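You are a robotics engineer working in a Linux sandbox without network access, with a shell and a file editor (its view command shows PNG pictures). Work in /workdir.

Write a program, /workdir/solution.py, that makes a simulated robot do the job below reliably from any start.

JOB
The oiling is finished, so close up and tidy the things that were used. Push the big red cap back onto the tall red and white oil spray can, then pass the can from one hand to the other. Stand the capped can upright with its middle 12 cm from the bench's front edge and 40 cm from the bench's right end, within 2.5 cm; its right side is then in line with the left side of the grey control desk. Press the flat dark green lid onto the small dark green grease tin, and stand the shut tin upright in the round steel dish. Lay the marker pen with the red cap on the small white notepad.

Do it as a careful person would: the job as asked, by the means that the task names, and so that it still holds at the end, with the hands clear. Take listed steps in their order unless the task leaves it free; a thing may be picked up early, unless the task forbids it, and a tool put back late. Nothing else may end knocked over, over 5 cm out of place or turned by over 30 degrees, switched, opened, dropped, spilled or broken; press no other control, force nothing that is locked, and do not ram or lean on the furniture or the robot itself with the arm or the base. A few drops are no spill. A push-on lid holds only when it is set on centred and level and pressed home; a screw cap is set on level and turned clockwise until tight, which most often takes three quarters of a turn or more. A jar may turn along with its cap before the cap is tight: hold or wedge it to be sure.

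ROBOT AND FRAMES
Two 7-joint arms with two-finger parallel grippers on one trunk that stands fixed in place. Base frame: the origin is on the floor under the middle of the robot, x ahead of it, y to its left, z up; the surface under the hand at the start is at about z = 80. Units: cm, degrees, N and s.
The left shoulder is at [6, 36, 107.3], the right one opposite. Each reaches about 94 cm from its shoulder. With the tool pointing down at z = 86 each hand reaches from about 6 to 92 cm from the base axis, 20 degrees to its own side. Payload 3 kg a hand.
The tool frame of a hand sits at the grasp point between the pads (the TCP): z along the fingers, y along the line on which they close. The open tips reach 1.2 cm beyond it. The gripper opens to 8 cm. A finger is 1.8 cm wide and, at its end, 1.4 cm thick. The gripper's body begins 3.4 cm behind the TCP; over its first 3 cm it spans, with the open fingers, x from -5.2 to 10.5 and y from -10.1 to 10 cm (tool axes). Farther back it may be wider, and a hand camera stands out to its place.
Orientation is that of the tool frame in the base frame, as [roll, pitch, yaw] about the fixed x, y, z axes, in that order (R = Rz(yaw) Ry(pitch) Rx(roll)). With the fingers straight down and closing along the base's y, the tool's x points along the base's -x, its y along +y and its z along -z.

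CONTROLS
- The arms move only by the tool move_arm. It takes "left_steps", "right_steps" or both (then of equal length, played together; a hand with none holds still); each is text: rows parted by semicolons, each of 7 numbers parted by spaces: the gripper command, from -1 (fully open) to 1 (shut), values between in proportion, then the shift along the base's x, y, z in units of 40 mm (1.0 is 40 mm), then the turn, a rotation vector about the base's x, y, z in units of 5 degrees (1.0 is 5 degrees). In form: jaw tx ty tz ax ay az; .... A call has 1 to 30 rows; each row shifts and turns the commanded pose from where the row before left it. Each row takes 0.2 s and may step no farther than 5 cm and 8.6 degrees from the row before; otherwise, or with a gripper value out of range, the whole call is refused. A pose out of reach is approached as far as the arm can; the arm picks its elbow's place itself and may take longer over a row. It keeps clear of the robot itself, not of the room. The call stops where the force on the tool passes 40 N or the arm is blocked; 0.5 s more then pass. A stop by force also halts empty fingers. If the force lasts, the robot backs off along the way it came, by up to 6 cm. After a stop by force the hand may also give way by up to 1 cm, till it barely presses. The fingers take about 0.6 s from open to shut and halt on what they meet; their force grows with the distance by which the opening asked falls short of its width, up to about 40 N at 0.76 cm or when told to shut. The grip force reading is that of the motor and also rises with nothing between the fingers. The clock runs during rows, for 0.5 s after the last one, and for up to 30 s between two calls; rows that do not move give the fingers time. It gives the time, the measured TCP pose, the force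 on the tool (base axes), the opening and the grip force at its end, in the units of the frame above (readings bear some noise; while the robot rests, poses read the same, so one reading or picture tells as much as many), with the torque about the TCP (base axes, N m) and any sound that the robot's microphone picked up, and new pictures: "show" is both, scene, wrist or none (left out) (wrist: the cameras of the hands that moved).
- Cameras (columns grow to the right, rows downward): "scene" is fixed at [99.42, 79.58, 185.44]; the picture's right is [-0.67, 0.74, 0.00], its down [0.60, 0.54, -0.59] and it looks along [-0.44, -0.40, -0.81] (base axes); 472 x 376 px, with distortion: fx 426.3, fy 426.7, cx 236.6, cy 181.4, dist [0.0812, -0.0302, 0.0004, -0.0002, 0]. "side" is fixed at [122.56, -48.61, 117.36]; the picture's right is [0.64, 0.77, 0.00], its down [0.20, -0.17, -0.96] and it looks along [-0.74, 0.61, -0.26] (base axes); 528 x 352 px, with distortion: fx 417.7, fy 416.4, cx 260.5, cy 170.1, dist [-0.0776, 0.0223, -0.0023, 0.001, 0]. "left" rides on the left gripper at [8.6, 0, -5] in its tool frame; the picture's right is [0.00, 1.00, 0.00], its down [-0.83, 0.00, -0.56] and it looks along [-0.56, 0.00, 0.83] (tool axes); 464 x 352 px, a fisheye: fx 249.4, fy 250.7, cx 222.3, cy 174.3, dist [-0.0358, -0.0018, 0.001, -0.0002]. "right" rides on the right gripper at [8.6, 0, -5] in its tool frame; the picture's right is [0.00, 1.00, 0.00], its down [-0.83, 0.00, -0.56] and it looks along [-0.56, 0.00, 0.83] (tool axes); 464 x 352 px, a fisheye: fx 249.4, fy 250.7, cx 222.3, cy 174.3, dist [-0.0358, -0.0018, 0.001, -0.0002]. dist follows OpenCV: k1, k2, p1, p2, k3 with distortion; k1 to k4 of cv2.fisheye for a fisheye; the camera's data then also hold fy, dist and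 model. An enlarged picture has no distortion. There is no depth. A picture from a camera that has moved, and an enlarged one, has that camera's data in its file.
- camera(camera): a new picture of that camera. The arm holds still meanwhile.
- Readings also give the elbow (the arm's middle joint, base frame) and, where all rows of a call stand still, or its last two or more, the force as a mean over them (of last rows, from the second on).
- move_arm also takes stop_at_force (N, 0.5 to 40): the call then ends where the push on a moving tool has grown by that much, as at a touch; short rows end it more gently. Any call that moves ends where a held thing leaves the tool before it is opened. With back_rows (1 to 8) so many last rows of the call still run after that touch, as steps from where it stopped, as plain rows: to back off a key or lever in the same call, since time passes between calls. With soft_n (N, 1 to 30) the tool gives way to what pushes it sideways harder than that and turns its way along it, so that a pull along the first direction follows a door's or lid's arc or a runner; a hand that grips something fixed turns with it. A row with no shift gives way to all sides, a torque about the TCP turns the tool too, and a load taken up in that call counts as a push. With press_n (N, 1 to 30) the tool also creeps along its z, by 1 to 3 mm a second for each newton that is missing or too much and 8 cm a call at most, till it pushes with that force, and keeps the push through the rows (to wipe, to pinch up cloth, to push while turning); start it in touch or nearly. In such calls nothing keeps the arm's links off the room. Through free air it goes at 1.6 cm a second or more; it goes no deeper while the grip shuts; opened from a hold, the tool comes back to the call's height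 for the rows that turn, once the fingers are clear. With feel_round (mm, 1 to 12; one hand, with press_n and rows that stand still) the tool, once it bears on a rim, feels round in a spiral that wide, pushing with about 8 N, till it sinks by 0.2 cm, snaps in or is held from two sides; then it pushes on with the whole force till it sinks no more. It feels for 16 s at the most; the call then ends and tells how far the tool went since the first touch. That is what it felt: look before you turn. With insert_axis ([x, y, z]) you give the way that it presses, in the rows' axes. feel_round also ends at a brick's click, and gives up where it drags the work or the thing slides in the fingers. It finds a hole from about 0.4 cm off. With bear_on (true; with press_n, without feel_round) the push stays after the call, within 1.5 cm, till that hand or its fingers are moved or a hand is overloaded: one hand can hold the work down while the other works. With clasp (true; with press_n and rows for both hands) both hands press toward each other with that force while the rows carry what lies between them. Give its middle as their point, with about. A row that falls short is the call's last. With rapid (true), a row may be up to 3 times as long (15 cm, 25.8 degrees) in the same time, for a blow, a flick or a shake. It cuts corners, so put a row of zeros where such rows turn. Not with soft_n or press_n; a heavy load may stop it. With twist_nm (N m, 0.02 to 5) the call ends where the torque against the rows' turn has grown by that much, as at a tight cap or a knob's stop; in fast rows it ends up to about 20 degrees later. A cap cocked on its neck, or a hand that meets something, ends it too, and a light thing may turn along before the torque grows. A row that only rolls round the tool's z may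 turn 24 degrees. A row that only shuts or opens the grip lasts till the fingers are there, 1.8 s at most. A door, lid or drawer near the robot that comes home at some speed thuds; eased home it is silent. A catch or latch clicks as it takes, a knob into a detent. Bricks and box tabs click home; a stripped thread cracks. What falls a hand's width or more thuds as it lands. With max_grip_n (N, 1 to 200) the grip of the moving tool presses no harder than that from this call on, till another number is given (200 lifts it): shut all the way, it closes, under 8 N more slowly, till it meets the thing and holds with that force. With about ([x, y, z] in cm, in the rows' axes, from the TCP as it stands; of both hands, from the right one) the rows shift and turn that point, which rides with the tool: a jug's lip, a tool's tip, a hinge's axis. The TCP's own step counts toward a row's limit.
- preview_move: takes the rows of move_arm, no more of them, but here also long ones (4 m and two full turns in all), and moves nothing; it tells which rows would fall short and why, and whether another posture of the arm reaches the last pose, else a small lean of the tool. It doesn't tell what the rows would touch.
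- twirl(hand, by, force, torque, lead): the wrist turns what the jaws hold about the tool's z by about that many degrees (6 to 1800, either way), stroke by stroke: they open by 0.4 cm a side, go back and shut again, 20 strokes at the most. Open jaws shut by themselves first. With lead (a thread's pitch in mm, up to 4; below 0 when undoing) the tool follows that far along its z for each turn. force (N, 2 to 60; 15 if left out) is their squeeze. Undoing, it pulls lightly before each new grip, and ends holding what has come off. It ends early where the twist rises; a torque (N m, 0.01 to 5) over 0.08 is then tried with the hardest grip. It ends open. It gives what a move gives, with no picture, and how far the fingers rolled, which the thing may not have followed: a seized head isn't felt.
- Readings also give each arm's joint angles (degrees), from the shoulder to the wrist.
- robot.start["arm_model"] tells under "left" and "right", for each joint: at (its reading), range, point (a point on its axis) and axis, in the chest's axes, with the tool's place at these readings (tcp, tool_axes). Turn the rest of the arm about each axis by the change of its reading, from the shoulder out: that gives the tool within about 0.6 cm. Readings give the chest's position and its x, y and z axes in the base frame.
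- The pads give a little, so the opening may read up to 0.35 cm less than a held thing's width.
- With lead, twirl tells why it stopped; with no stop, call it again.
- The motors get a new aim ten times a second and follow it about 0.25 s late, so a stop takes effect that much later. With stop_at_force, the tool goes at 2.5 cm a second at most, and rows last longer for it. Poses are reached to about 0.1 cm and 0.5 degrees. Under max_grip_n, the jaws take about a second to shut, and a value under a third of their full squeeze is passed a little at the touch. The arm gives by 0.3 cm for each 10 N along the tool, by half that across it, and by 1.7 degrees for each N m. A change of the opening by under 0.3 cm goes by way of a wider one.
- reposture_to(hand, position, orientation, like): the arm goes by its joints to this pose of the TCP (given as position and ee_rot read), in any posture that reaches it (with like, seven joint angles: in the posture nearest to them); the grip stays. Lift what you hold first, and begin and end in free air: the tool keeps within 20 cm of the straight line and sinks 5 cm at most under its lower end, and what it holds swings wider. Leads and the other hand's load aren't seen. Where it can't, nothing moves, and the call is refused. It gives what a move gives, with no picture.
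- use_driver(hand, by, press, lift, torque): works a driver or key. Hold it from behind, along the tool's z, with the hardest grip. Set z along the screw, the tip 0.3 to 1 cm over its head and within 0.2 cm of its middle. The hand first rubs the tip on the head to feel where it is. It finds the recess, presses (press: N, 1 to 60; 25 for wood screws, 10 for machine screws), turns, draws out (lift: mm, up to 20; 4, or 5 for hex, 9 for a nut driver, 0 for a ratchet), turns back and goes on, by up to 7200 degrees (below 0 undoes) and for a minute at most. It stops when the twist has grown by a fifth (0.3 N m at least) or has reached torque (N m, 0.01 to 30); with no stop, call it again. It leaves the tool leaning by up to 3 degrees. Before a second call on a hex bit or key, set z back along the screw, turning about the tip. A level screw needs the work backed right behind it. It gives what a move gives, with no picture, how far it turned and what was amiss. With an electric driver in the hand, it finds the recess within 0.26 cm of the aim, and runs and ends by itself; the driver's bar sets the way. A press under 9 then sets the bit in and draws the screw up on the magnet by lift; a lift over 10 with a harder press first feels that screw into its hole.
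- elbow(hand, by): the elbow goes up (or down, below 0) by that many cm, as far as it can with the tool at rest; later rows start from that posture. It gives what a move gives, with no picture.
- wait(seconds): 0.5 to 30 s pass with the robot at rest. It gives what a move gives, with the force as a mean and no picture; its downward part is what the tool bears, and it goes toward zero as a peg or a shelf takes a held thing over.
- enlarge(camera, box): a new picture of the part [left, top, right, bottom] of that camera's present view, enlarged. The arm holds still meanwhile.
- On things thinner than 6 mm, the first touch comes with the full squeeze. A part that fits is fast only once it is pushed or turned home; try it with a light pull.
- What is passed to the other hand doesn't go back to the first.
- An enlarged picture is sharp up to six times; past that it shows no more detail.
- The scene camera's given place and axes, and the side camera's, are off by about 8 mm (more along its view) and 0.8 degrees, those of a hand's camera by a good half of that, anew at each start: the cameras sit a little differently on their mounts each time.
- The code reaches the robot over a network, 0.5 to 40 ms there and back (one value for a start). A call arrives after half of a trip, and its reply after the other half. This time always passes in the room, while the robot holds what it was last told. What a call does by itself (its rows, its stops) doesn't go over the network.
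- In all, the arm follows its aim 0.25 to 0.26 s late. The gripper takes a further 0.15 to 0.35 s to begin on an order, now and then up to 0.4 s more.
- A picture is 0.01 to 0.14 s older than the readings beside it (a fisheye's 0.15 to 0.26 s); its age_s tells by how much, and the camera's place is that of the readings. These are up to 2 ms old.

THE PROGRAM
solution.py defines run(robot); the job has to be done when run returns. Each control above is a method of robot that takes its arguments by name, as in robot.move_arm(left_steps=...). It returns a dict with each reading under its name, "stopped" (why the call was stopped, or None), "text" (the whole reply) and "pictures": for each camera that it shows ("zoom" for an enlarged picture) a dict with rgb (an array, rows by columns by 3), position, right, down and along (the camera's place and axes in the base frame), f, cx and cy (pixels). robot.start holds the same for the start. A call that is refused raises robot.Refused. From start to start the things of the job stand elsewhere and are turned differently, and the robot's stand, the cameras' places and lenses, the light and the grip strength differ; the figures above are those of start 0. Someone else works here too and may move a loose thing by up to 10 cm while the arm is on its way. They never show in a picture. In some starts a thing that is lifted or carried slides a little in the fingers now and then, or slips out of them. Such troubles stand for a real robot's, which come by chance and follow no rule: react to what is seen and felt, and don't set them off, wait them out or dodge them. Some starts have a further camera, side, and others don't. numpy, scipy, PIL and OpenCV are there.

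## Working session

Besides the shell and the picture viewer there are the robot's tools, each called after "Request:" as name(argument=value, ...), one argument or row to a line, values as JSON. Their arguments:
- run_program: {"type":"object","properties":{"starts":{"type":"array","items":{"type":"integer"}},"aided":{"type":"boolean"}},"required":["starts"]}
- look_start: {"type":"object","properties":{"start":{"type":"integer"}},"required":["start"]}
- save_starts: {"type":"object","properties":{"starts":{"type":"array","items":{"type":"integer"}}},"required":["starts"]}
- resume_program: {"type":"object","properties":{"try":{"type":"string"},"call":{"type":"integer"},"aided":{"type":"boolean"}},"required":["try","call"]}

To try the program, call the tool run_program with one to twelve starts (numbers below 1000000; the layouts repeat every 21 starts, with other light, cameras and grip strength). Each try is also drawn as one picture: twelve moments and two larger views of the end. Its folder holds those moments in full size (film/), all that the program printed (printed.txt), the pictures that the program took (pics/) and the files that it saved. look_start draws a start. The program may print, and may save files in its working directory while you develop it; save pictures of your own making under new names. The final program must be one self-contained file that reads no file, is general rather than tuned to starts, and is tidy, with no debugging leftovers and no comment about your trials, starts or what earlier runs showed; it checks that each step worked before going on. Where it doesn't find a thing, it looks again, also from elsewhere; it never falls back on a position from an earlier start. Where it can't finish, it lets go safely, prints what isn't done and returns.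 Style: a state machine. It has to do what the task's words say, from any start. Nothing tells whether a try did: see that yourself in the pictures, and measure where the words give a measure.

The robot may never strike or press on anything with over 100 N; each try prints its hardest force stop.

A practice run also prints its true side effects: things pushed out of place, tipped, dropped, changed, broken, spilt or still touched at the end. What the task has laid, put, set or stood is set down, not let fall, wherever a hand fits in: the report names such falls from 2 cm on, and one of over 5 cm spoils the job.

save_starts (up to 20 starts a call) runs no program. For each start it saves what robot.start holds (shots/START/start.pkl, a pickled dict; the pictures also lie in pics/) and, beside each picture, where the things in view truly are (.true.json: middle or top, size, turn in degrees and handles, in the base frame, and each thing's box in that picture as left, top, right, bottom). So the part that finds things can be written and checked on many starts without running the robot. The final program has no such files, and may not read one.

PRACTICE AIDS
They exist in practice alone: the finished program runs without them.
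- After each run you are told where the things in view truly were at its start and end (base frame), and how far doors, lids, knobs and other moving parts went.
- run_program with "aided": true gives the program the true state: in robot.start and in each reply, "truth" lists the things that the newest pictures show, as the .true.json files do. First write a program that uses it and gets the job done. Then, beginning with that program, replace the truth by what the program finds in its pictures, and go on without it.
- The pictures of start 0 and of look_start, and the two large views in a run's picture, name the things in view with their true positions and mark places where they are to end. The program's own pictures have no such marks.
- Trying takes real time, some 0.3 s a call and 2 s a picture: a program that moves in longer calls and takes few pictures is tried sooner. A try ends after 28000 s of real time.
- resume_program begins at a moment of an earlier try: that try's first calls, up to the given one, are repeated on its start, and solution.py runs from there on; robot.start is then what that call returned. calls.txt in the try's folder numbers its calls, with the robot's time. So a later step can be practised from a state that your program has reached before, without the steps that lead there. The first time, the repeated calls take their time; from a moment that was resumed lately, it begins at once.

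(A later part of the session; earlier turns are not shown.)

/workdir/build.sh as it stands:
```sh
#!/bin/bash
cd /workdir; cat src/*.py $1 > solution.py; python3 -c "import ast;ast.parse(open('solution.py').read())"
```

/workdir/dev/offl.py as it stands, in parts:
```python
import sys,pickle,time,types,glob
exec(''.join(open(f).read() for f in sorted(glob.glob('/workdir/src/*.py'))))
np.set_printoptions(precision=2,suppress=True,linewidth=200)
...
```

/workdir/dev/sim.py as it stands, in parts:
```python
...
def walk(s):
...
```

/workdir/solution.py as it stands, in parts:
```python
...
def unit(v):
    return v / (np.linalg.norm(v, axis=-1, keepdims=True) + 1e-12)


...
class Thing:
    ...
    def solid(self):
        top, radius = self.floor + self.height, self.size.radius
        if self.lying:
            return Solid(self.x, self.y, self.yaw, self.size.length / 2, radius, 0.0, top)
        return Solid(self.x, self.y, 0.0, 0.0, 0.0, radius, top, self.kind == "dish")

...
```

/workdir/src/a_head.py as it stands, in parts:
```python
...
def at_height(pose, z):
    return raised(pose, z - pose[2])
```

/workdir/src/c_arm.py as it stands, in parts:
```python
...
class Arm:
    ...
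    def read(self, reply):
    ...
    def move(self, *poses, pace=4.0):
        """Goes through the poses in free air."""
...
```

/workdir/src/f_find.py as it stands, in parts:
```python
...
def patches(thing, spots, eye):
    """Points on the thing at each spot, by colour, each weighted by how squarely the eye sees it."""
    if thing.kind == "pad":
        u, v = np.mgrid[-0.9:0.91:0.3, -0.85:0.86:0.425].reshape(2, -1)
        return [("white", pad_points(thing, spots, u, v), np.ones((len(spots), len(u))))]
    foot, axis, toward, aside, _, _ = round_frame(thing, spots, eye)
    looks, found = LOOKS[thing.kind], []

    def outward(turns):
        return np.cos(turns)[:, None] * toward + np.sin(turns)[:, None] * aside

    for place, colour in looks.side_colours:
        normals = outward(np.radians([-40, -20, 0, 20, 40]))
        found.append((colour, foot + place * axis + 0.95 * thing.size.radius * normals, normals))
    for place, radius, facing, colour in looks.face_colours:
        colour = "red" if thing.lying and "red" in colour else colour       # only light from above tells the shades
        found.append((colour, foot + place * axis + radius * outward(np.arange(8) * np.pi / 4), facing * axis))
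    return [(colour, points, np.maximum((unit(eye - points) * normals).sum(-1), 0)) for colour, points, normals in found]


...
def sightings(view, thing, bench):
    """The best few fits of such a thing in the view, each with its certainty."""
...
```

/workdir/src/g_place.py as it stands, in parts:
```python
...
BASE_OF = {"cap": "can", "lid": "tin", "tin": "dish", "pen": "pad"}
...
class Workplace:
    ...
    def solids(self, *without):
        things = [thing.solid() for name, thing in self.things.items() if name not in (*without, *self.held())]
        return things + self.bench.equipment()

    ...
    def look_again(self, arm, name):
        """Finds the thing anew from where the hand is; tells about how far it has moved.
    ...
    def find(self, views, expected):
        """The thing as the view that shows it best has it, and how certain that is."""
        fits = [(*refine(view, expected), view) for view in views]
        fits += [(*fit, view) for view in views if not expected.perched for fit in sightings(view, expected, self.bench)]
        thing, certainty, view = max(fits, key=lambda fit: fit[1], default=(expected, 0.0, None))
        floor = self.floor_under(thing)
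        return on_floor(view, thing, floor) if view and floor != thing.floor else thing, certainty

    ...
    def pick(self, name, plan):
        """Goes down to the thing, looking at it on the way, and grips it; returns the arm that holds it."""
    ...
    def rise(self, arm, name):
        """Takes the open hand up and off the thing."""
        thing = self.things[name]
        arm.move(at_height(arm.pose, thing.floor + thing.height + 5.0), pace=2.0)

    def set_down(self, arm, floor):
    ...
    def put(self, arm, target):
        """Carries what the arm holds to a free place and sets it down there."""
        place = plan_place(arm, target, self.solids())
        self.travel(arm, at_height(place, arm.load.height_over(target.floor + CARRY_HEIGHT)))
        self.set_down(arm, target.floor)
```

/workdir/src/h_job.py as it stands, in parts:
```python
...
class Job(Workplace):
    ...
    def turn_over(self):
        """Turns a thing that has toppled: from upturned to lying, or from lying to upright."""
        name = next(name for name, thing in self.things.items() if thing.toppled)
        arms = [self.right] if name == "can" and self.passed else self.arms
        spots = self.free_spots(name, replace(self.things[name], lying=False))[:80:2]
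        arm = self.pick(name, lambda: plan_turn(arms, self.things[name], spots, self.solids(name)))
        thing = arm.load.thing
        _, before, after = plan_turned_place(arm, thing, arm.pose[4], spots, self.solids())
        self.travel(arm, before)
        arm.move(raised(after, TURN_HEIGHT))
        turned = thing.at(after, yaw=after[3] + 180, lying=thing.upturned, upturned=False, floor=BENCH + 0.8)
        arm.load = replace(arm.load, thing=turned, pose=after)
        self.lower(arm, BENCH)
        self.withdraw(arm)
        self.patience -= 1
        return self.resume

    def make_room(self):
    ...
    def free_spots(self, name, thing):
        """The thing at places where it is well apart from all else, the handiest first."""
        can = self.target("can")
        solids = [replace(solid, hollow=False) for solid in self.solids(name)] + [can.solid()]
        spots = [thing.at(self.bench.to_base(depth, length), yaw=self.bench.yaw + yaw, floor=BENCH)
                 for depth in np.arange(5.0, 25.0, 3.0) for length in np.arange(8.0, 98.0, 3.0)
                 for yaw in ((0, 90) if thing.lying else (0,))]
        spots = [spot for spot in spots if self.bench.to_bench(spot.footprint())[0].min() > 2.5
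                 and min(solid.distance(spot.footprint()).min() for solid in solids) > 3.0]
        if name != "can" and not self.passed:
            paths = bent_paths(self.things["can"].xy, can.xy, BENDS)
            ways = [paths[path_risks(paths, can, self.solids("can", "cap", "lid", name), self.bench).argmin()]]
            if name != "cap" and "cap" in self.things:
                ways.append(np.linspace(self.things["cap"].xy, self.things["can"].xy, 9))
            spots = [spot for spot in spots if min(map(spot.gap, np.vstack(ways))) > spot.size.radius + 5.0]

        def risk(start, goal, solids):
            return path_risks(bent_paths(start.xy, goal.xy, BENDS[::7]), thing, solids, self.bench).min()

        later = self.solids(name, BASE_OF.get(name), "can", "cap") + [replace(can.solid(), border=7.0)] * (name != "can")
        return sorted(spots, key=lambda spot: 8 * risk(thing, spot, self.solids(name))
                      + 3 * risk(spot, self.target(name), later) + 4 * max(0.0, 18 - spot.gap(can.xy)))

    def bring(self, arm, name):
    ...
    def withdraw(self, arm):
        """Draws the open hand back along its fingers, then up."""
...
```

```bash
cd /workdir && cat > /tmp/e12.py <<'EOF'
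import re
def sub(f,a,b):
    p='/workdir/src/'+f; s=open(p).read(); assert s.count(a)==1,(f,a,s.count(a)); open(p,'w').write(s.replace(a,b))
sub('g_place.py','''        """Takes the open hand up and off the thing."""
        thing = self.things[name]
        arm.move(at_height(arm.pose, thing.floor + thing.height + 5.0), pace=2.0)
''','''        """Takes the open hand up and off the thing, and looks whether it stays as it was left."""
        thing = self.things[name]
        arm.move(at_height(arm.pose, thing.floor + thing.height + 5.5), pace=2.0)
        self.look_again(arm, name)
''')
sub('h_job.py','''            self.withdraw(arm)
        else:
            self.put(self.pick("can"''','''            self.withdraw(arm)
            self.look_again(arm, "can")
        else:
            self.put(self.pick("can"''')
EOF
python3 /tmp/e12.py && ./build.sh dev/hook.py && awk 'length>120{print FILENAME": "FNR": "length}' src/*.py; python3 -m pyflakes --version; python3 -m vulture --version; grep -n "arm_model" -r dev/*.py | head; sed -n '38,42p;70,73p;102,104p;131,134p' runs/028_start16/calls.txt | cut -c1-200; grep -n "seen" runs/028_start16/trace.txt | sed -n 1,24p | cut -c1-220
```

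```text
src/f_find.py: 98: 121
src/g_place.py: 136: 121
src/h_job.py: 268: 121
dev/kin.py:9:        m=start['arm_model'][h]; c=np.array(start['chest position'])
38 73.8 s move_arm
39 81.2 s move_arm
40 83.5 s move_arm
41 84.2 s move_arm
42 85.3 s move_arm
70 140.7 s move_arm
71 144.0 s move_arm
72 144.7 s move_arm
73 146.2 s move_arm
102 199.4 s move_arm
103 200.9 s move_arm
104 201.6 s move_arm
131 253.8 s move_arm
132 255.8 s move_arm
133 256.5 s move_arm
134 257.4 s move_arm
28:27   seen dish [-0.23 -0.03], pad [ 0.22 -0.32], cap [-0.02 -0.16], can [0.57 0.16], tin [-0.02 -0.03], pen [ 0.32 -0.33], lid [ 0.11 -0.28] missing []
34:32   seen lid [0.06 0.07] missing []
39:36   seen lid [0.01 0.07] missing []
63:58   seen dish [ 0.09 -0.76], pad [ 0.19 -0.22], cap [-0.04 -0.13], can [0.58 0.17], tin [-0.05 -0.01], pen [ 0.37 -0.08], lid [-0.06 -0.02] missing []
69:63   seen lid [ 0.09 -0.02] missing []
74:67   seen lid [ 0.09 -0.04] missing []
98:89   seen dish [ 0.07 -0.73], pad [ 0.22 -0.22], cap [-0.02 -0.16], can [0.53 0.07], tin [-0.05 -0.03], pen [ 0.37 -0.3 ], lid [-0.03 -0.02] missing []
104:94   seen lid [ 0.13 -0.03] missing []
109:98   seen lid [ 0.13 -0.05] missing []
133:121   seen dish [ 0.17 -0.78], pad [ 0.22 -0.17], cap [-0.02 -0.16], can [0.6  0.15], tin [ 0.   -0.01], pen [ 0.39 -0.1 ], lid [0.   0.02] missing []
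139:126   seen lid [ 0.15 -0.  ] missing []
144:130   seen lid [0.15 0.02] missing []
166:151   seen dish [-0.28  0.04], pad [ 0.22 -0.17], cap [-0.02 -0.14], can [0.52 0.22], tin [-0.05 -0.01], pen [ 0.37 -0.28], lid [ 0.1  -0.53] missing []
174:158   seen pen [0.12 0.1 ] missing []
179:162   seen pen [0.09 0.02] missing []
194:175   seen cap [0.03 0.09] missing []
199:179   seen cap [0.05 0.04] missing []
222:200   seen dish [-0.28  0.04], pad [ 0.22 -0.32], cap [-0.06 -0.06], can [0.47 0.1 ], tin [-0.02 -0.03], pen [ 0.12 -0.2 ], lid [ 0.08 -0.53] missing []
228:205   seen cap [0.04 0.14] missing []
233:209   seen cap [0.06 0.12] missing []
246:220   seen cap [0.08 0.06] missing []
251:224   seen cap [0.11 0.06] missing []
259:230   seen can [ 0.09 -0.  ] missing []
287:257   seen can [0.1 0. ] missing []
python3.13: No module named pyflakes
python3.13: No module named vulture
```

```bash
cd /workdir && cat > /tmp/e13.py <<'EOF'
def sub(f,a,b):
    p='/workdir/src/'+f; s=open(p).read(); assert s.count(a)==1,(f,a,s.count(a)); open(p,'w').write(s.replace(a,b))
sub('f_find.py','''    return [(colour, points, np.maximum((unit(eye - points) * normals).sum(-1), 0)) for colour, points, normals in found]
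''','''    return [(colour, points, (unit(eye - points) * normals).sum(-1).clip(0)) for colour, points, normals in found]
''')
sub('g_place.py','''        fits += [(*fit, view) for view in views if not expected.perched for fit in sightings(view, expected, self.bench)]
''','''        if not expected.perched:
            fits += [(*fit, view) for view in views for fit in sightings(view, expected, self.bench)]
''')
sub('h_job.py','''        later = self.solids(name, BASE_OF.get(name), "can", "cap") + [replace(can.solid(), border=7.0)] * (name != "can")
''','''        later = self.solids(name, BASE_OF.get(name), "can", "cap")
        if name != "can":
            later.append(replace(can.solid(), border=7.0))
''')
EOF
python3 /tmp/e13.py && ./build.sh && cat > dev/unused.py <<'EOF'
import ast,collections,re
src=open('/workdir/solution.py').read(); t=ast.parse(src)
uses=collections.Counter()
for n in ast.walk(t):
    if isinstance(n,ast.Name) and isinstance(n.ctx,ast.Load): uses[n.id]+=1
    if isinstance(n,ast.Attribute) and isinstance(n.ctx,ast.Load): uses[n.attr]+=1
defs=set()
for n in ast.walk(t):
    if isinstance(n,(ast.FunctionDef,ast.ClassDef)): defs.add(n.name)
    if isinstance(n,ast.Name) and isinstance(n.ctx,ast.Store): defs.add(n.id)
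    if isinstance(n,ast.Attribute) and isinstance(n.ctx,ast.Store): defs.add(n.attr)
    if isinstance(n,ast.alias): defs.add(n.asname or n.name)
print('never used:',sorted(d for d in defs if not uses[d]))
for f in ast.walk(t):
    if isinstance(f,ast.FunctionDef):
        st={n.id for n in ast.walk(f) if isinstance(n,ast.Name) and isinstance(n.ctx,ast.Store)}|{a.arg for a in f.args.args}
        ld={n.id for n in ast.walk(f) if isinstance(n,ast.Name) and isinstance(n.ctx,ast.Load)}
        if st-ld-{'_','self'}: print(f.name,st-ld-{'_','self'})
print('long:',[i+1 for i,l in enumerate(src.split('\n')) if len(l)>120], 'lines',src.count('\n'))
EOF
python3 dev/unused.py; grep -n '"[a-z ]*": ' solution.py | grep -E 'reddish|greenish|grey|ramp' | cut -c1-60; ./build.sh dev/hook.py
```

```text
never used: ['_']
long: [] lines 1645
800:            "red": reddish,
801:            "bright red": reddish * ramp(r, 0.6, 0.8),
802:            "deep red": reddish * ramp(r, 0.85, 0.65),
803:            "red band": cv2.dilate(reddish, np.ones((5, 
804:            "green": greenish * ramp(green, 0.02, 0.055)
805:            "dark": greenish * ramp(green, -0.02, 0.03) 
806:            "cream": ramp(yellow, 0.05, 0.12) * ramp(yel
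807:            "white": grey * (0.6 * ramp(light, 0.55, 0.8
808:            "pale": grey * ramp(light, 0.35, 0.55),
```

Request:
resume_program(
  try="028_start16",
  call=151,
  aided=true,
)

```text
start 16: the program ran to its end; ended at 713 s after 264 calls; force stops 0; side effects: none; picture: runs/030_start16/film.png
truly, at the start (base frame, cm): penetrating oil can middle [80.2, 23.7, 88.1], turned 51.0 degrees; front of the bench top [68.2, 35.0, 80.0], turned -90.0 degrees; grease tin middle [75.4, 11.2, 82.5], turned -123.0 degrees; parts dish top [62.5, 15.3, 81.4], turned -5.0 degrees; marker pen middle [78.0, -21.0, 80.9], turned -90.0 degrees; pad of test records middle [68.7, -20.8, 80.4], turned -173.0 degrees; grease tin lid middle [77.0, -7.0, 80.5], turned -90.0 degrees; steel parts dish middle [62.5, 15.3, 82.1], turned -5.0 degrees; end cap middle [91.7, -15.7, 82.9], turned -90.0 degrees; end cap middle [91.5, -20.6, 82.9], turned -50.0 degrees; tray of finished cylinders middle [89.2, -20.5, 80.6], turned -90.0 degrees; end cap middle [91.7, -25.7, 82.9], turned -10.0 degrees; finished cylinder middle [91.7, -15.7, 81.5], turned -90.0 degrees; finished cylinder middle [91.5, -20.6, 81.5], turned -50.0 degrees
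truly, at the end (base frame, cm): penetrating oil can middle [66.4, -5.1, 88.1], turned -49.0 degrees; front of the bench top [68.2, 35.0, 80.0], turned -90.0 degrees; grease tin middle [62.7, 15.0, 83.9], turned -123.0 degrees; parts dish top [63.1, 14.9, 81.4], turned -2.0 degrees; marker pen middle [68.8, -21.0, 81.8], turned 7.0 degrees; pad of test records middle [68.7, -20.8, 80.4], turned -173.0 degrees; grease tin lid middle [62.7, 15.0, 86.2], turned 83.0 degrees
truly, parts that move: spring feeder slide slides from 0 (shut) to 66 (open) mm: 0 at the start, 0 to 0 on the way, 0 at the end; upper coils slides from 0 (shut) to 8 (open) mm: 0 at the start, 0 to 0 on the way, 0 at the end
lay_pen: the pen slipped out of the right hand
   at call 195
   off 219 pen [1. 0.] [70.6, -27.8, 81.0] 36
   off 223 pen [1.1 0.1] [70.6, -27.8, 81.0] 36
The job is done.
```

```bash
cd /workdir && grep -E "seen|route|offset" runs/030_start16/trace.txt | cut -c1-230
```

```text
25   seen dish [ 0.1  -0.78], pad [ 0.27 -0.1 ], cap [-0.06 -0.12], can [0.53 0.17], tin [-0.05 -0.02], pen [ 0.42 -0.17], lid [-0.04  0.02] missing []
32   seen pen [ 0.02 -0.02] missing []
36   seen pen [0.05 0.  ] missing []
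38   route pen 1.0s (78 -17 h0.0) (78 -17 h0.0) (78 -17 h3.0) (77 -19 h3.0) (77 -19 h4.0) (70 -28 h4.0) (70 -28 h3.0) (70 -28 h3.0) (70 -28 h2.0) (68 -31 h2.0) (68 -31 h2.0)
45   seen pen [-0.02  0.12] missing []
51   seen cap [0.04 0.08] missing []
55   seen cap [0.09 0.03] missing []
58   route cap 1.0s (75 35 h0.0) (75 35 h0.0) (75 35 h4.2) (76 34 h4.2) (76 34 h11.2) (76 34 h11.2) (76 34 h12.8) (77 31 h12.8) (77 31 h21.8) (81 24 h21.8) (81 24 h21.1)
63   seen can [ 0.13 -0.05] missing []
89   seen can [0.12 0.05] missing []
92   seen can [ 0.09 -0.02] missing []
96   seen can [0.07 0.03] missing []
99   route can 1.0s (80 24 h0.0) (80 24 h0.0) (80 24 h4.2) (80 17 h4.2) (80 17 h10.2) (79 12 h10.2) (79 12 h10.2) (77 5 h10.2) (77 5 h4.2) (76 2 h4.2) (76 2 h4.2) (66 -5 h4.2) (66 -5 h4.2)
118   seen can [-0.24 -0.08] missing []
126   seen lid [-0.17  0.24] missing []
130   seen lid [ 0.18 -0.01] missing []
136   route lid 1.0s (65 12 h1.4) (65 12 h1.4) (65 12 h3.4) (65 12 h3.4) (65 12 h4.4) (66 12 h4.4) (66 12 h5.4) (66 12 h5.4) (66 12 h6.4) (70 12 h6.4) (70 12 h7.4) (75 11 h7.4) (75 11 h7.0)
140   seen tin [0.1 0. ] missing []
143   offset [-0.03 -0.15]
160   seen tin [0.03 0.02] missing []
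163   seen tin [0.05 0.02] missing []
167   seen tin [0.03 0.04] missing []
170   route tin 1.0s (76 12 h0.0) (76 12 h0.0) (76 12 h2.2) (74 12 h2.2) (74 12 h7.2) (67 14 h7.2) (67 14 h7.0) (63 14 h7.0) (63 14 h7.0)
173   seen dish [-0.28  0.19] missing []
180   seen tin [0.06 0.07] missing []
187   seen pen [0.   0.12] missing []
191   seen pen [0.   0.12] missing []
194   route pen 1.0s (71 -31 h0.0) (71 -31 h0.0) (71 -31 h2.1) (71 -28 h2.1) (71 -28 h3.1) (70 -27 h3.1) (70 -27 h4.1) (69 -21 h4.1) (69 -21 h3.5)
212   seen dish [-0.13  0.04], pad [ 0.22 -0.35], can [ 0.04 -0.03], tin [-0.03  0.04], pen [ 0.78 -0.05] tilt 36 missing []
219   seen pen [1.03 0.05] tilt 36 missing []
223   seen pen [1.13 0.07] tilt 36 missing []
226   route pen 1.0s (72 -28 h0.0) (72 -28 h0.0) (72 -28 h2.1) (71 -31 h2.1) (71 -31 h2.1)
232   seen pen [ 0.03 -0.  ] tilt 36 missing []
235   seen pen [ 0. -0.] tilt 36 missing []
239   seen pen [-0.05 -0.  ] tilt 36 missing []
241   route pen 1.3s (70 -31 h0.0) (70 -31 h0.0) (70 -31 h2.0) (70 -28 h2.0) (70 -28 h3.0) (70 -27 h3.0) (70 -27 h4.0) (69 -21 h4.0) (69 -21 h3.4)
244   seen pad [-0.03 -0.05] missing []
250   seen pen [0.02 0.05] tilt 36 missing []
263   seen dish [-0.05  0.02], pad [ 0.2  -0.15], can [ 0.13 -0.19], tin [-0.    0.04], pen [ 0.02 -0.25] tilt 36 missing []
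```

View /workdir/runs/030_start16/film.png

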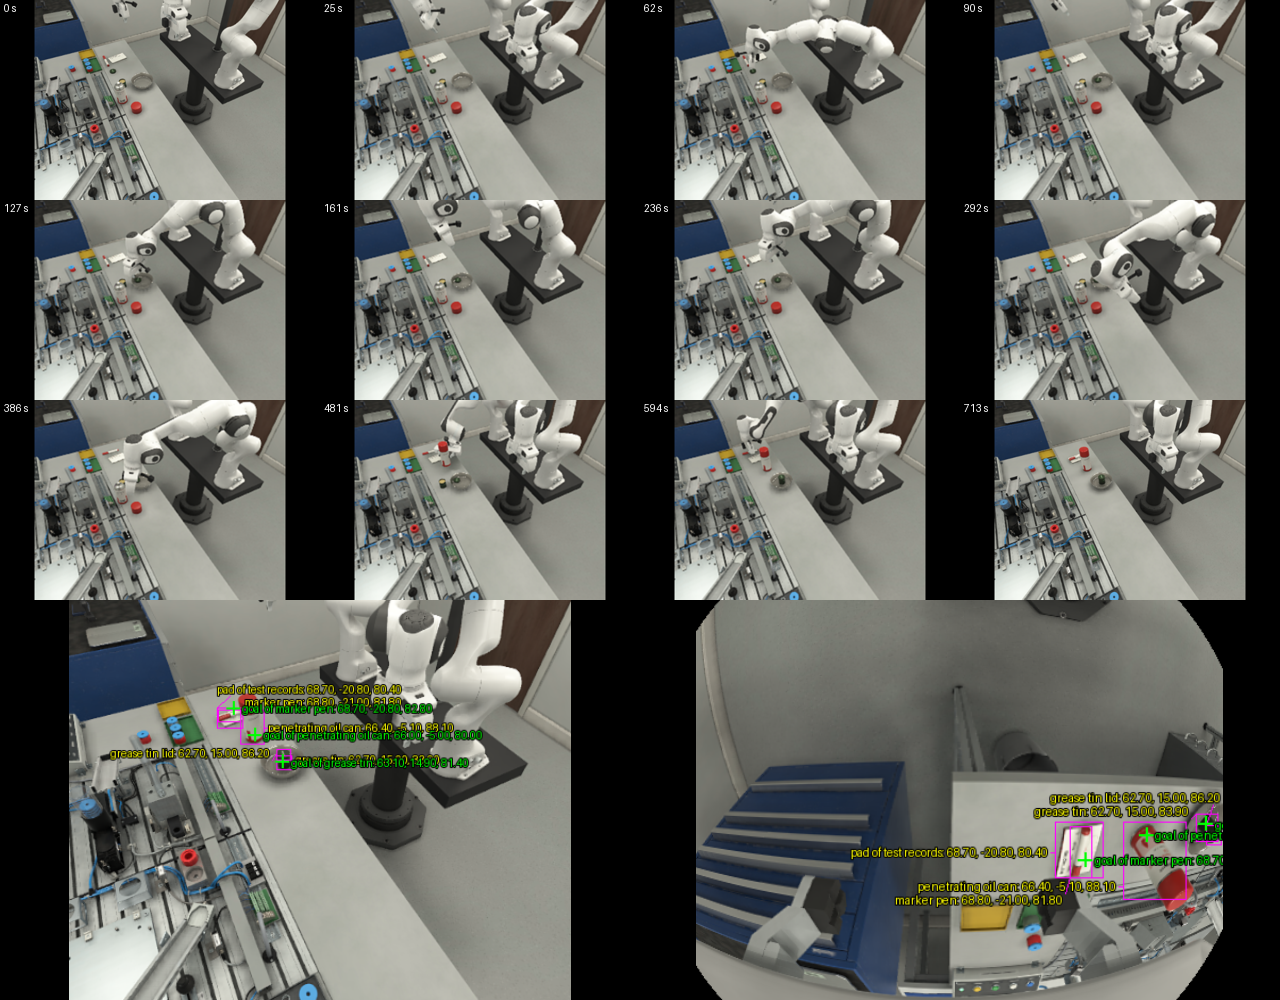

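```bash
cd /workdir && ./build.sh && mkdir -p dev/old/src7 && cp src/*.py dev/old/src7/ && grep -c -E "pickle|truth|open\(" solution.py; md5sum solution.py; ls runs | sed 's/.*start//' | sort -nu | tr '\n' ' '
```

```text
0
5e44fd1f2596f4b0fbe24c638e8151bb  solution.py
0 1 2 3 4 5 6 7 8 9 10 11 12 13 14 15 16 17 18 19 20 21 23 24 28 29 42 44 45 49 50 51 52 53 54 55 56 57 58 59 60 61 62 63 64 65 66 67 68 69 70 71 72 73 74 83 84 105 
```

Request:
run_program(
  starts=[106,107,108,109,110,111,112,113,114,115,116],
)

```text
start 106: the program ran to its end; ended at 428 s after 247 calls; force stops 0; side effects: none; picture: runs/031_start106/film.png
truly, at the start (base frame, cm): penetrating oil can middle [76.2, 18.0, 88.1], turned -90.0 degrees; front of the bench top [68.2, 30.0, 80.0], turned -90.0 degrees; grease tin middle [74.0, -4.4, 82.5], turned 156.0 degrees; parts dish top [63.3, 11.2, 81.4], turned -98.0 degrees; marker pen middle [78.0, -26.0, 80.9], turned -90.0 degrees; pad of test records middle [61.7, -21.4, 80.4], turned 86.0 degrees; lid middle [75.0, 30.0, 82.3], turned -90.0 degrees; steel parts dish middle [63.3, 11.2, 82.1], turned -98.0 degrees
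truly, at the end (base frame, cm): penetrating oil can middle [66.0, -10.1, 88.1], turned -170.0 degrees; front of the bench top [68.2, 30.0, 80.0], turned -90.0 degrees; grease tin middle [63.3, 11.3, 83.9], turned -39.0 degrees; parts dish top [63.3, 11.2, 81.4], turned -98.0 degrees; marker pen middle [61.4, -21.4, 81.7], turned -110.0 degrees; pad of test records middle [61.7, -21.4, 80.4], turned 86.0 degrees
truly, parts that move: upper coils slides from 0 (shut) to 8 (open) mm: 0 at the start, 0 to 0 on the way, 0 at the end; spring feeder slide slides from 0 (shut) to 66 (open) mm: 0 at the start, 0 to 0 on the way, 0 at the end
lay_pen: the pen is not seen where it was
The job is done.

start 107: the program ran to its end; ended at 368 s after 215 calls; force stops 0; side effects: none; picture: runs/031_start107/film.png
truly, at the start (base frame, cm): penetrating oil can middle [74.3, 24.3, 88.1], turned -111.0 degrees; front of the bench top [63.2, 40.0, 80.0], turned -90.0 degrees; grease tin middle [73.7, 5.7, 82.5], turned -139.0 degrees; parts dish top [60.8, 14.9, 81.4], turned -178.0 degrees; marker pen middle [73.0, -16.0, 80.9], turned -90.0 degrees; pad of test records middle [64.1, -16.6, 80.4], turned -111.0 degrees; steel parts dish middle [60.8, 14.9, 82.1], turned -178.0 degrees; lid middle [70.0, 40.0, 82.3], turned -90.0 degrees; grease tin lid middle [72.0, -2.0, 80.5], turned -90.0 degrees
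truly, at the end (base frame, cm): penetrating oil can middle [61.4, -0.1, 88.1], turned 159.0 degrees; front of the bench top [63.2, 40.0, 80.0], turned -90.0 degrees; grease tin middle [60.9, 15.1, 83.9], turned 176.0 degrees; parts dish top [60.8, 14.9, 81.4], turned -178.0 degrees; marker pen middle [63.9, -16.4, 81.7], turned -111.0 degrees; pad of test records middle [64.1, -16.6, 80.4], turned -111.0 degrees; grease tin lid middle [60.9, 15.1, 86.2], turned 135.0 degrees
truly, parts that move: spring feeder slide slides from 0 (shut) to 66 (open) mm: 0 at the start, 0 to 0 on the way, 0 at the end; upper coils slides from 0 (shut) to 8 (open) mm: 0 at the start, 0 to 0 on the way, 0 at the end
The job is done.

start 108: the program ran to its end; ended at 331 s after 213 calls; force stops 1, the hardest at 40 N; side effects: none; picture: runs/031_start108/film.png
truly, at the start (base frame, cm): penetrating oil can middle [67.3, 18.7, 88.1], turned -61.0 degrees; front of the bench top [58.2, 30.0, 80.0], turned -90.0 degrees; grease tin middle [70.8, 0.7, 82.5], turned -21.0 degrees; parts dish top [51.0, 18.0, 81.4], turned 102.0 degrees; marker pen middle [67.4, -22.6, 80.9], turned -101.0 degrees; pad of test records middle [50.7, -24.7, 80.4], turned 28.0 degrees; steel parts dish middle [51.0, 18.0, 82.1], turned 102.0 degrees; lid middle [65.0, 30.0, 82.3], turned -90.0 degrees; grease tin lid middle [67.0, -12.0, 80.5], turned -90.0 degrees
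truly, at the end (base frame, cm): penetrating oil can middle [55.8, -9.9, 88.1], turned -120.0 degrees; front of the bench top [58.2, 30.0, 80.0], turned -90.0 degrees; grease tin middle [50.7, 17.8, 83.9], turned -21.0 degrees; parts dish top [51.0, 18.0, 81.4], turned 102.0 degrees; marker pen middle [50.6, -24.8, 81.7], turned -151.0 degrees; pad of test records middle [50.7, -24.7, 80.4], turned 28.0 degrees; grease tin lid middle [50.7, 17.8, 86.2], turned -147.0 degrees; steel parts dish middle [51.0, 18.0, 82.1], turned 102.0 degrees; lid middle [55.8, -9.9, 95.3], turned -135.0 degrees
truly, parts that move: spring feeder slide slides from 0 (shut) to 66 (open) mm: 0 at the start, 0 to 0 on the way, 0 at the end; upper coils slides from 0 (shut) to 8 (open) mm: 0 at the start, 0 to 0 on the way, 0 at the end
The job is done.

start 109: the program ran to its end; ended at 365 s after 217 calls; force stops 0; side effects: none; picture: runs/031_start109/film.png
truly, at the start (base frame, cm): penetrating oil can middle [66.2, 18.0, 88.1], turned -90.0 degrees; front of the bench top [58.2, 30.0, 80.0], turned -90.0 degrees; grease tin middle [69.1, -5.2, 82.5], turned -86.0 degrees; parts dish top [51.1, 3.0, 81.4], turned -92.0 degrees; marker pen middle [68.0, -26.0, 80.9], turned -90.0 degrees; pad of test records middle [58.4, -22.6, 80.4], turned 161.0 degrees; lid middle [65.0, 30.0, 82.3], turned -90.0 degrees; steel parts dish middle [51.1, 3.0, 82.1], turned -92.0 degrees; grease tin lid middle [67.0, -12.0, 80.5], turned -90.0 degrees; end cap middle [81.5, -25.6, 82.9], turned -50.0 degrees; end cap middle [81.7, -30.6, 82.9], turned -10.0 degrees; end cap middle [81.7, -20.6, 82.9], turned -90.0 degrees
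truly, at the end (base frame, cm): penetrating oil can middle [55.6, -9.9, 88.1], turned -149.0 degrees; front of the bench top [58.2, 30.0, 80.0], turned -90.0 degrees; grease tin middle [51.2, 3.1, 83.9], turned -131.0 degrees; parts dish top [51.1, 3.0, 81.4], turned -92.0 degrees; marker pen middle [58.3, -22.6, 81.7], turned -49.0 degrees; pad of test records middle [58.4, -22.6, 80.4], turned 161.0 degrees; lid middle [55.6, -9.9, 95.3], turned -149.0 degrees
truly, parts that move: spring feeder slide slides from 0 (shut) to 66 (open) mm: 0 at the start, 0 to 0 on the way, 0 at the end; upper coils slides from 0 (shut) to 8 (open) mm: 0 at the start, 0 to 0 on the way, 0 at the end
The job is done.

start 110: the program ran to its end; ended at 370 s after 212 calls; force stops 0; side effects: none; picture: runs/031_start110/film.png
truly, at the start (base frame, cm): penetrating oil can middle [72.3, 24.4, 88.1], turned 39.0 degrees; front of the bench top [63.2, 35.0, 80.0], turned -90.0 degrees; grease tin middle [75.8, 2.5, 82.5], turned -51.0 degrees; parts dish top [56.2, 11.7, 81.4], turned -10.0 degrees; marker pen middle [68.8, -20.5, 80.9], turned -96.0 degrees; pad of test records middle [56.1, -18.0, 80.4], turned -8.0 degrees; steel parts dish middle [56.2, 11.7, 82.1], turned -10.0 degrees; lid middle [70.0, 35.0, 82.3], turned -90.0 degrees; grease tin lid middle [72.0, -7.0, 80.5], turned -90.0 degrees
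truly, at the end (base frame, cm): penetrating oil can middle [61.4, -4.8, 88.1], turned -32.0 degrees; front of the bench top [63.2, 35.0, 80.0], turned -90.0 degrees; grease tin middle [56.4, 11.8, 83.9], turned -51.0 degrees; parts dish top [56.2, 11.7, 81.4], turned -10.0 degrees; marker pen middle [55.6, -17.9, 81.7], turned -173.0 degrees; pad of test records middle [56.2, -18.0, 80.4], turned -8.0 degrees; grease tin lid middle [56.4, 11.8, 86.2], turned -120.0 degrees
truly, parts that move: upper coils slides from 0 (shut) to 8 (open) mm: 0 at the start, 0 to 0 on the way, 0 at the end; spring feeder slide slides from 0 (shut) to 66 (open) mm: 0 at the start, 0 to 0 on the way, 0 at the end
The job is done.

start 111: the program ran to its end; ended at 369 s after 217 calls; force stops 0; side effects: none; picture: runs/031_start111/film.png
truly, at the start (base frame, cm): penetrating oil can middle [68.6, 27.3, 88.1], turned -82.0 degrees; front of the bench top [58.2, 40.0, 80.0], turned -90.0 degrees; grease tin middle [64.5, 11.9, 82.5], turned -69.0 degrees; parts dish top [52.3, 25.5, 81.4], turned 91.0 degrees; marker pen middle [68.0, -16.0, 80.9], turned -90.0 degrees; pad of test records middle [51.5, -11.5, 80.4], turned -155.0 degrees; steel parts dish middle [52.3, 25.5, 82.1], turned 91.0 degrees; lid middle [65.0, 40.0, 82.3], turned -90.0 degrees; grease tin lid middle [67.0, -2.0, 80.5], turned -90.0 degrees
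truly, at the end (base frame, cm): penetrating oil can middle [55.8, 0.0, 88.1], turned -140.0 degrees; front of the bench top [58.2, 40.0, 80.0], turned -90.0 degrees; grease tin middle [51.9, 25.2, 83.9], turned -84.0 degrees; parts dish top [52.3, 25.5, 81.4], turned 91.0 degrees; marker pen middle [51.6, -11.5, 81.7], turned 26.0 degrees; pad of test records middle [51.5, -11.5, 80.4], turned -155.0 degrees; grease tin lid middle [51.9, 25.2, 86.2], turned -119.0 degrees; steel parts dish middle [52.3, 25.5, 82.1], turned 91.0 degrees
truly, parts that move: spring feeder slide slides from 0 (shut) to 66 (open) mm: 0 at the start, 0 to 0 on the way, 0 at the end; cap pusher slides from 0 (shut) to 83 (open) mm: 0 at the start, 0 to 0 on the way, 0 at the end; upper coils slides from 0 (shut) to 8 (open) mm: 0 at the start, 0 to 0 on the way, 0 at the end
The job is done.

start 112: the program ran to its end; ended at 887 s after 498 calls; force stops 0; side effects: none; picture: runs/031_start112/film.png
truly, at the start (base frame, cm): penetrating oil can middle [76.0, 20.3, 88.1], turned -167.0 degrees; front of the bench top [63.2, 35.0, 80.0], turned -90.0 degrees; grease tin middle [75.8, 3.9, 82.5], turned -118.0 degrees; parts dish top [59.1, 14.4, 81.4], turned 123.0 degrees; marker pen middle [73.5, -20.4, 80.9], turned 80.0 degrees; pad of test records middle [56.1, -20.3, 80.4], turned 30.0 degrees; grease tin lid middle [72.0, -7.0, 80.5], turned -90.0 degrees; end cap middle [86.5, -20.6, 82.9], turned -50.0 degrees; end cap middle [86.7, -25.7, 82.9], turned -10.0 degrees; tray of finished cylinders middle [84.2, -20.5, 80.6], turned -90.0 degrees; end cap middle [86.7, -15.7, 82.9], turned -90.0 degrees; finished cylinder middle [86.5, -20.6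, 81.5], turned -50.0 degrees; finished cylinder middle [86.7, -25.7, 81.5], turned -10.0 degrees; finished cylinder middle [86.7, -15.7, 81.5], turned -90.0 degrees; lid middle [70.0, 35.0, 82.3], turned -90.0 degrees; reject tray middle [84.2, -37.0, 80.6], turned -90.0 degrees
truly, at the end (base frame, cm): penetrating oil can middle [61.2, -5.1, 88.1], turned 133.0 degrees; front of the bench top [63.2, 35.0, 80.0], turned -90.0 degrees; grease tin middle [75.8, 3.9, 82.5], turned -118.0 degrees; parts dish top [59.3, 14.3, 81.4], turned 122.0 degrees; marker pen middle [73.5, -20.4, 80.9], turned 80.0 degrees; pad of test records middle [56.1, -20.3, 80.4], turned 30.0 degrees; grease tin lid middle [57.8, 20.0, 83.6], turned -54.0 degrees; steel parts dish middle [59.3, 14.3, 82.1], turned 122.0 degrees; lid middle [61.2, -5.1, 95.3], turned -150.0 degrees; spring feeder slide middle [97.0, 22.5, 82.6], slid to 0.0 (shut 0.0, open 6.6); red disc part middle [96.1, 39.5, 83.9], turned -90.0 degrees
truly, parts that move: spring feeder slide slides from 0 (shut) to 66 (open) mm: 0 at the start, 0 to 0 on the way, 0 at the end; upper coils slides from 0 (shut) to 8 (open) mm: 0 at the start, 0 to 0 on the way, 0 at the end
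make_room: the lid slipped out of the left hand
shut_tin: the lid is not seen where it was
shut_tin: the hand met something on its way to the lid
shut_tin: the hand met something on its way to the lid
shut_tin: the hand met something on its way to the lid
shut_tin: the hand met something on its way to the lid
shut_tin: the hand met something on its way to the lid
shut_tin: the hand met something on its way to the lid
shut_tin: the hand met something on its way to the lid
shut_tin: the hand met something on its way to the lid
shut_tin: the hand met something on its way to the lid
shut_tin: the hand met something on its way to the lid
shut_tin: the hand met something on its way to the lid
shut_tin: the hand met something on its way to the lid
Not done: press the lid onto the tin; stand the tin in the dish; lay the pen on the notepad

start 113: the program ran to its end; ended at 375 s after 218 calls; force stops 0; side effects: none; picture: runs/031_start113/film.png
truly, at the start (base frame, cm): penetrating oil can middle [70.3, 19.4, 88.1], turned -54.0 degrees; front of the bench top [58.2, 35.0, 80.0], turned -90.0 degrees; grease tin middle [68.8, 2.7, 82.5], turned -113.0 degrees; parts dish top [52.4, 14.9, 81.4], turned 108.0 degrees; marker pen middle [64.8, -19.0, 80.9], turned 155.0 degrees; pad of test records middle [49.4, -19.8, 80.4], turned -170.0 degrees; grease tin lid middle [67.0, -7.0, 80.5], turned -90.0 degrees; steel parts dish middle [52.4, 14.9, 82.1], turned 108.0 degrees; end cap middle [81.5, -20.6, 82.9], turned -50.0 degrees; end cap middle [81.7, -15.7, 82.9], turned -90.0 degrees; lid middle [65.0, 35.0, 82.3], turned -90.0 degrees; end cap middle [81.7, -25.7, 82.9], turned -10.0 degrees; tray of finished cylinders middle [79.2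, -20.5, 80.6], turned -90.0 degrees; finished cylinder middle [81.5, -20.6, 81.5], turned -50.0 degrees; finished cylinder middle [81.7, -15.7, 81.5], turned -90.0 degrees; finished cylinder middle [81.7, -25.7, 81.5], turned -10.0 degrees
truly, at the end (base frame, cm): penetrating oil can middle [55.8, -5.2, 88.1], turned -123.0 degrees; front of the bench top [58.2, 35.0, 80.0], turned -90.0 degrees; grease tin middle [52.0, 15.1, 83.9], turned -113.0 degrees; parts dish top [52.4, 14.9, 81.4], turned 108.0 degrees; marker pen middle [49.1, -20.0, 81.7], turned -170.0 degrees; pad of test records middle [49.4, -19.8, 80.4], turned -170.0 degrees; grease tin lid middle [52.0, 15.1, 86.2], turned -154.0 degrees; steel parts dish middle [52.4, 14.9, 82.1], turned 108.0 degrees
truly, parts that move: spring feeder slide slides from 0 (shut) to 66 (open) mm: 0 at the start, 0 to 0 on the way, 0 at the end; cap pusher slides from 0 (shut) to 83 (open) mm: 0 at the start, 0 to 0 on the way, 0 at the end; upper coils slides from 0 (shut) to 8 (open) mm: 0 at the start, 0 to 0 on the way, 0 at the end
The job is done.

start 114: the program ran to its end; ended at 345 s after 218 calls; force stops 0; side effects: none; picture: runs/031_start114/film.png
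truly, at the start (base frame, cm): penetrating oil can middle [74.6, 23.2, 88.1], turned -75.0 degrees; front of the bench top [63.2, 35.0, 80.0], turned -90.0 degrees; grease tin middle [75.9, 4.6, 82.5], turned -75.0 degrees; parts dish top [56.5, 19.1, 81.4], turned 89.0 degrees; marker pen middle [51.6, -17.1, 80.9], turned 105.0 degrees; pad of test records middle [64.9, -19.4, 80.4], turned 33.0 degrees; grease tin lid middle [72.0, -7.0, 80.5], turned -90.0 degrees; end cap middle [86.7, -15.7, 82.9], turned -90.0 degrees; end cap middle [86.5, -20.6, 82.9], turned -50.0 degrees; lid middle [70.0, 35.0, 82.3], turned -90.0 degrees; finished cylinder middle [86.7, -15.7, 81.5], turned -90.0 degrees; tray of finished cylinders middle [84.2, -20.5, 80.6], turned -90.0 degrees; end cap middle [86.7, -25.7, 82.9], turned -10.0 degrees; finished cylinder middle [86.5, -20.6, 81.5], turned -50.0 degrees; finished cylinder middle [86.7, -25.7, 81.5], turned -10.0 degrees; steel parts dish middle [56.5, 19.1, 82.1], turned 89.0 degrees
truly, at the end (base frame, cm): penetrating oil can middle [61.2, -5.3, 88.1], turned -136.0 degrees; front of the bench top [63.2, 35.0, 80.0], turned -90.0 degrees; grease tin middle [56.3, 19.0, 83.9], turned -75.0 degrees; parts dish top [56.5, 19.1, 81.4], turned 89.0 degrees; marker pen middle [65.1, -19.4, 81.7], turned 48.0 degrees; pad of test records middle [64.9, -19.4, 80.4], turned 33.0 degrees; grease tin lid middle [56.3, 19.0, 86.2], turned 30.0 degrees; steel parts dish middle [56.5, 19.1, 82.1], turned 89.0 degrees
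truly, parts that move: spring feeder slide slides from 0 (shut) to 66 (open) mm: 0 at the start, 0 to 0 on the way, 0 at the end; upper coils slides from 0 (shut) to 8 (open) mm: 0 at the start, 0 to 0 on the way, 0 at the end
The job is done.

start 115: the program ran to its end; ended at 415 s after 245 calls; force stops 0; side effects: none; picture: runs/031_start115/film.png
truly, at the start (base frame, cm): penetrating oil can middle [69.6, 29.5, 88.1], turned 10.0 degrees; front of the bench top [63.2, 40.0, 80.0], turned -90.0 degrees; grease tin middle [71.9, 4.4, 82.5], turned -101.0 degrees; parts dish top [61.2, 17.0, 81.4], turned -90.0 degrees; marker pen middle [72.7, -13.0, 80.9], turned -59.0 degrees; pad of test records middle [58.6, -16.5, 80.4], turned 46.0 degrees; grease tin lid middle [72.0, -2.0, 80.5], turned -90.0 degrees; lid middle [70.0, 40.0, 82.3], turned -90.0 degrees; end cap middle [86.7, -10.7, 82.9], turned -90.0 degrees; end cap middle [86.5, -15.6, 82.9], turned -50.0 degrees; tray of finished cylinders middle [84.2, -15.5, 80.6], turned -90.0 degrees; finished cylinder middle [86.7, -10.7, 81.5], turned -90.0 degrees; end cap middle [86.7, -20.7, 82.9], turned -10.0 degrees; finished cylinder middle [86.5, -15.6, 81.5], turned -50.0 degrees; finished cylinder middle [86.7, -20.7, 81.5], turned -10.0 degrees; steel parts dish middle [61.2, 17.0, 82.1], turned -90.0 degrees
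truly, at the end (base frame, cm): penetrating oil can middle [60.8, 0.1, 88.1], turned -71.0 degrees; front of the bench top [63.2, 40.0, 80.0], turned -90.0 degrees; grease tin middle [61.0, 16.8, 83.9], turned -130.0 degrees; parts dish top [61.2, 17.0, 81.4], turned -90.0 degrees; marker pen middle [58.3, -16.7, 81.7], turned -133.0 degrees; pad of test records middle [58.6, -16.5, 80.4], turned 46.0 degrees; grease tin lid middle [61.0, 16.8, 86.2], turned -135.0 degrees
truly, parts that move: spring feeder slide slides from 0 (shut) to 66 (open) mm: 0 at the start, 0 to 0 on the way, 0 at the end; upper coils slides from 0 (shut) to 8 (open) mm: 0 at the start, 0 to 0 on the way, 0 at the end
pass_can: the can slipped out of the left hand
The job is done.

start 116: the program ran to its end; ended at 428 s after 227 calls; force stops 0; side effects: none; picture: runs/031_start116/film.png
truly, at the start (base frame, cm): penetrating oil can middle [76.2, 23.0, 88.1], turned -90.0 degrees; front of the bench top [68.2, 35.0, 80.0], turned -90.0 degrees; grease tin middle [81.7, 1.8, 82.5], turned -152.0 degrees; parts dish top [66.2, 12.0, 81.4], turned -90.0 degrees; marker pen middle [74.3, -20.3, 80.9], turned 97.0 degrees; pad of test records middle [59.9, -21.5, 80.4], turned -138.0 degrees; lid middle [75.0, 35.0, 82.3], turned -90.0 degrees; grease tin lid middle [77.0, -7.0, 80.5], turned -90.0 degrees; steel parts dish middle [66.2, 12.0, 82.1], turned -90.0 degrees; end cap middle [91.7, -15.7, 82.9], turned -90.0 degrees; tray of finished cylinders middle [89.2, -20.5, 80.6], turned -90.0 degrees; end cap middle [91.5, -20.6, 82.9], turned -50.0 degrees; finished cylinder middle [91.7, -15.7, 81.5], turned -90.0 degrees; finished cylinder middle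 [91.5, -20.6, 81.5], turned -50.0 degrees; end cap middle [91.7, -25.7, 82.9], turned -10.0 degrees
truly, at the end (base frame, cm): penetrating oil can middle [66.1, -5.1, 88.1], turned -151.0 degrees; front of the bench top [68.2, 35.0, 80.0], turned -90.0 degrees; grease tin middle [66.0, 11.8, 83.9], turned -122.0 degrees; parts dish top [66.2, 12.0, 81.4], turned -90.0 degrees; marker pen middle [59.9, -21.7, 81.7], turned 42.0 degrees; pad of test records middle [59.9, -21.5, 80.4], turned -138.0 degrees
truly, parts that move: upper coils slides from 0 (shut) to 8 (open) mm: 0 at the start, 0 to 0 on the way, 0 at the end; spring feeder slide slides from 0 (shut) to 66 (open) mm: 0 at the start, 0 to 0 on the way, 0 at the end
The job is done.
```

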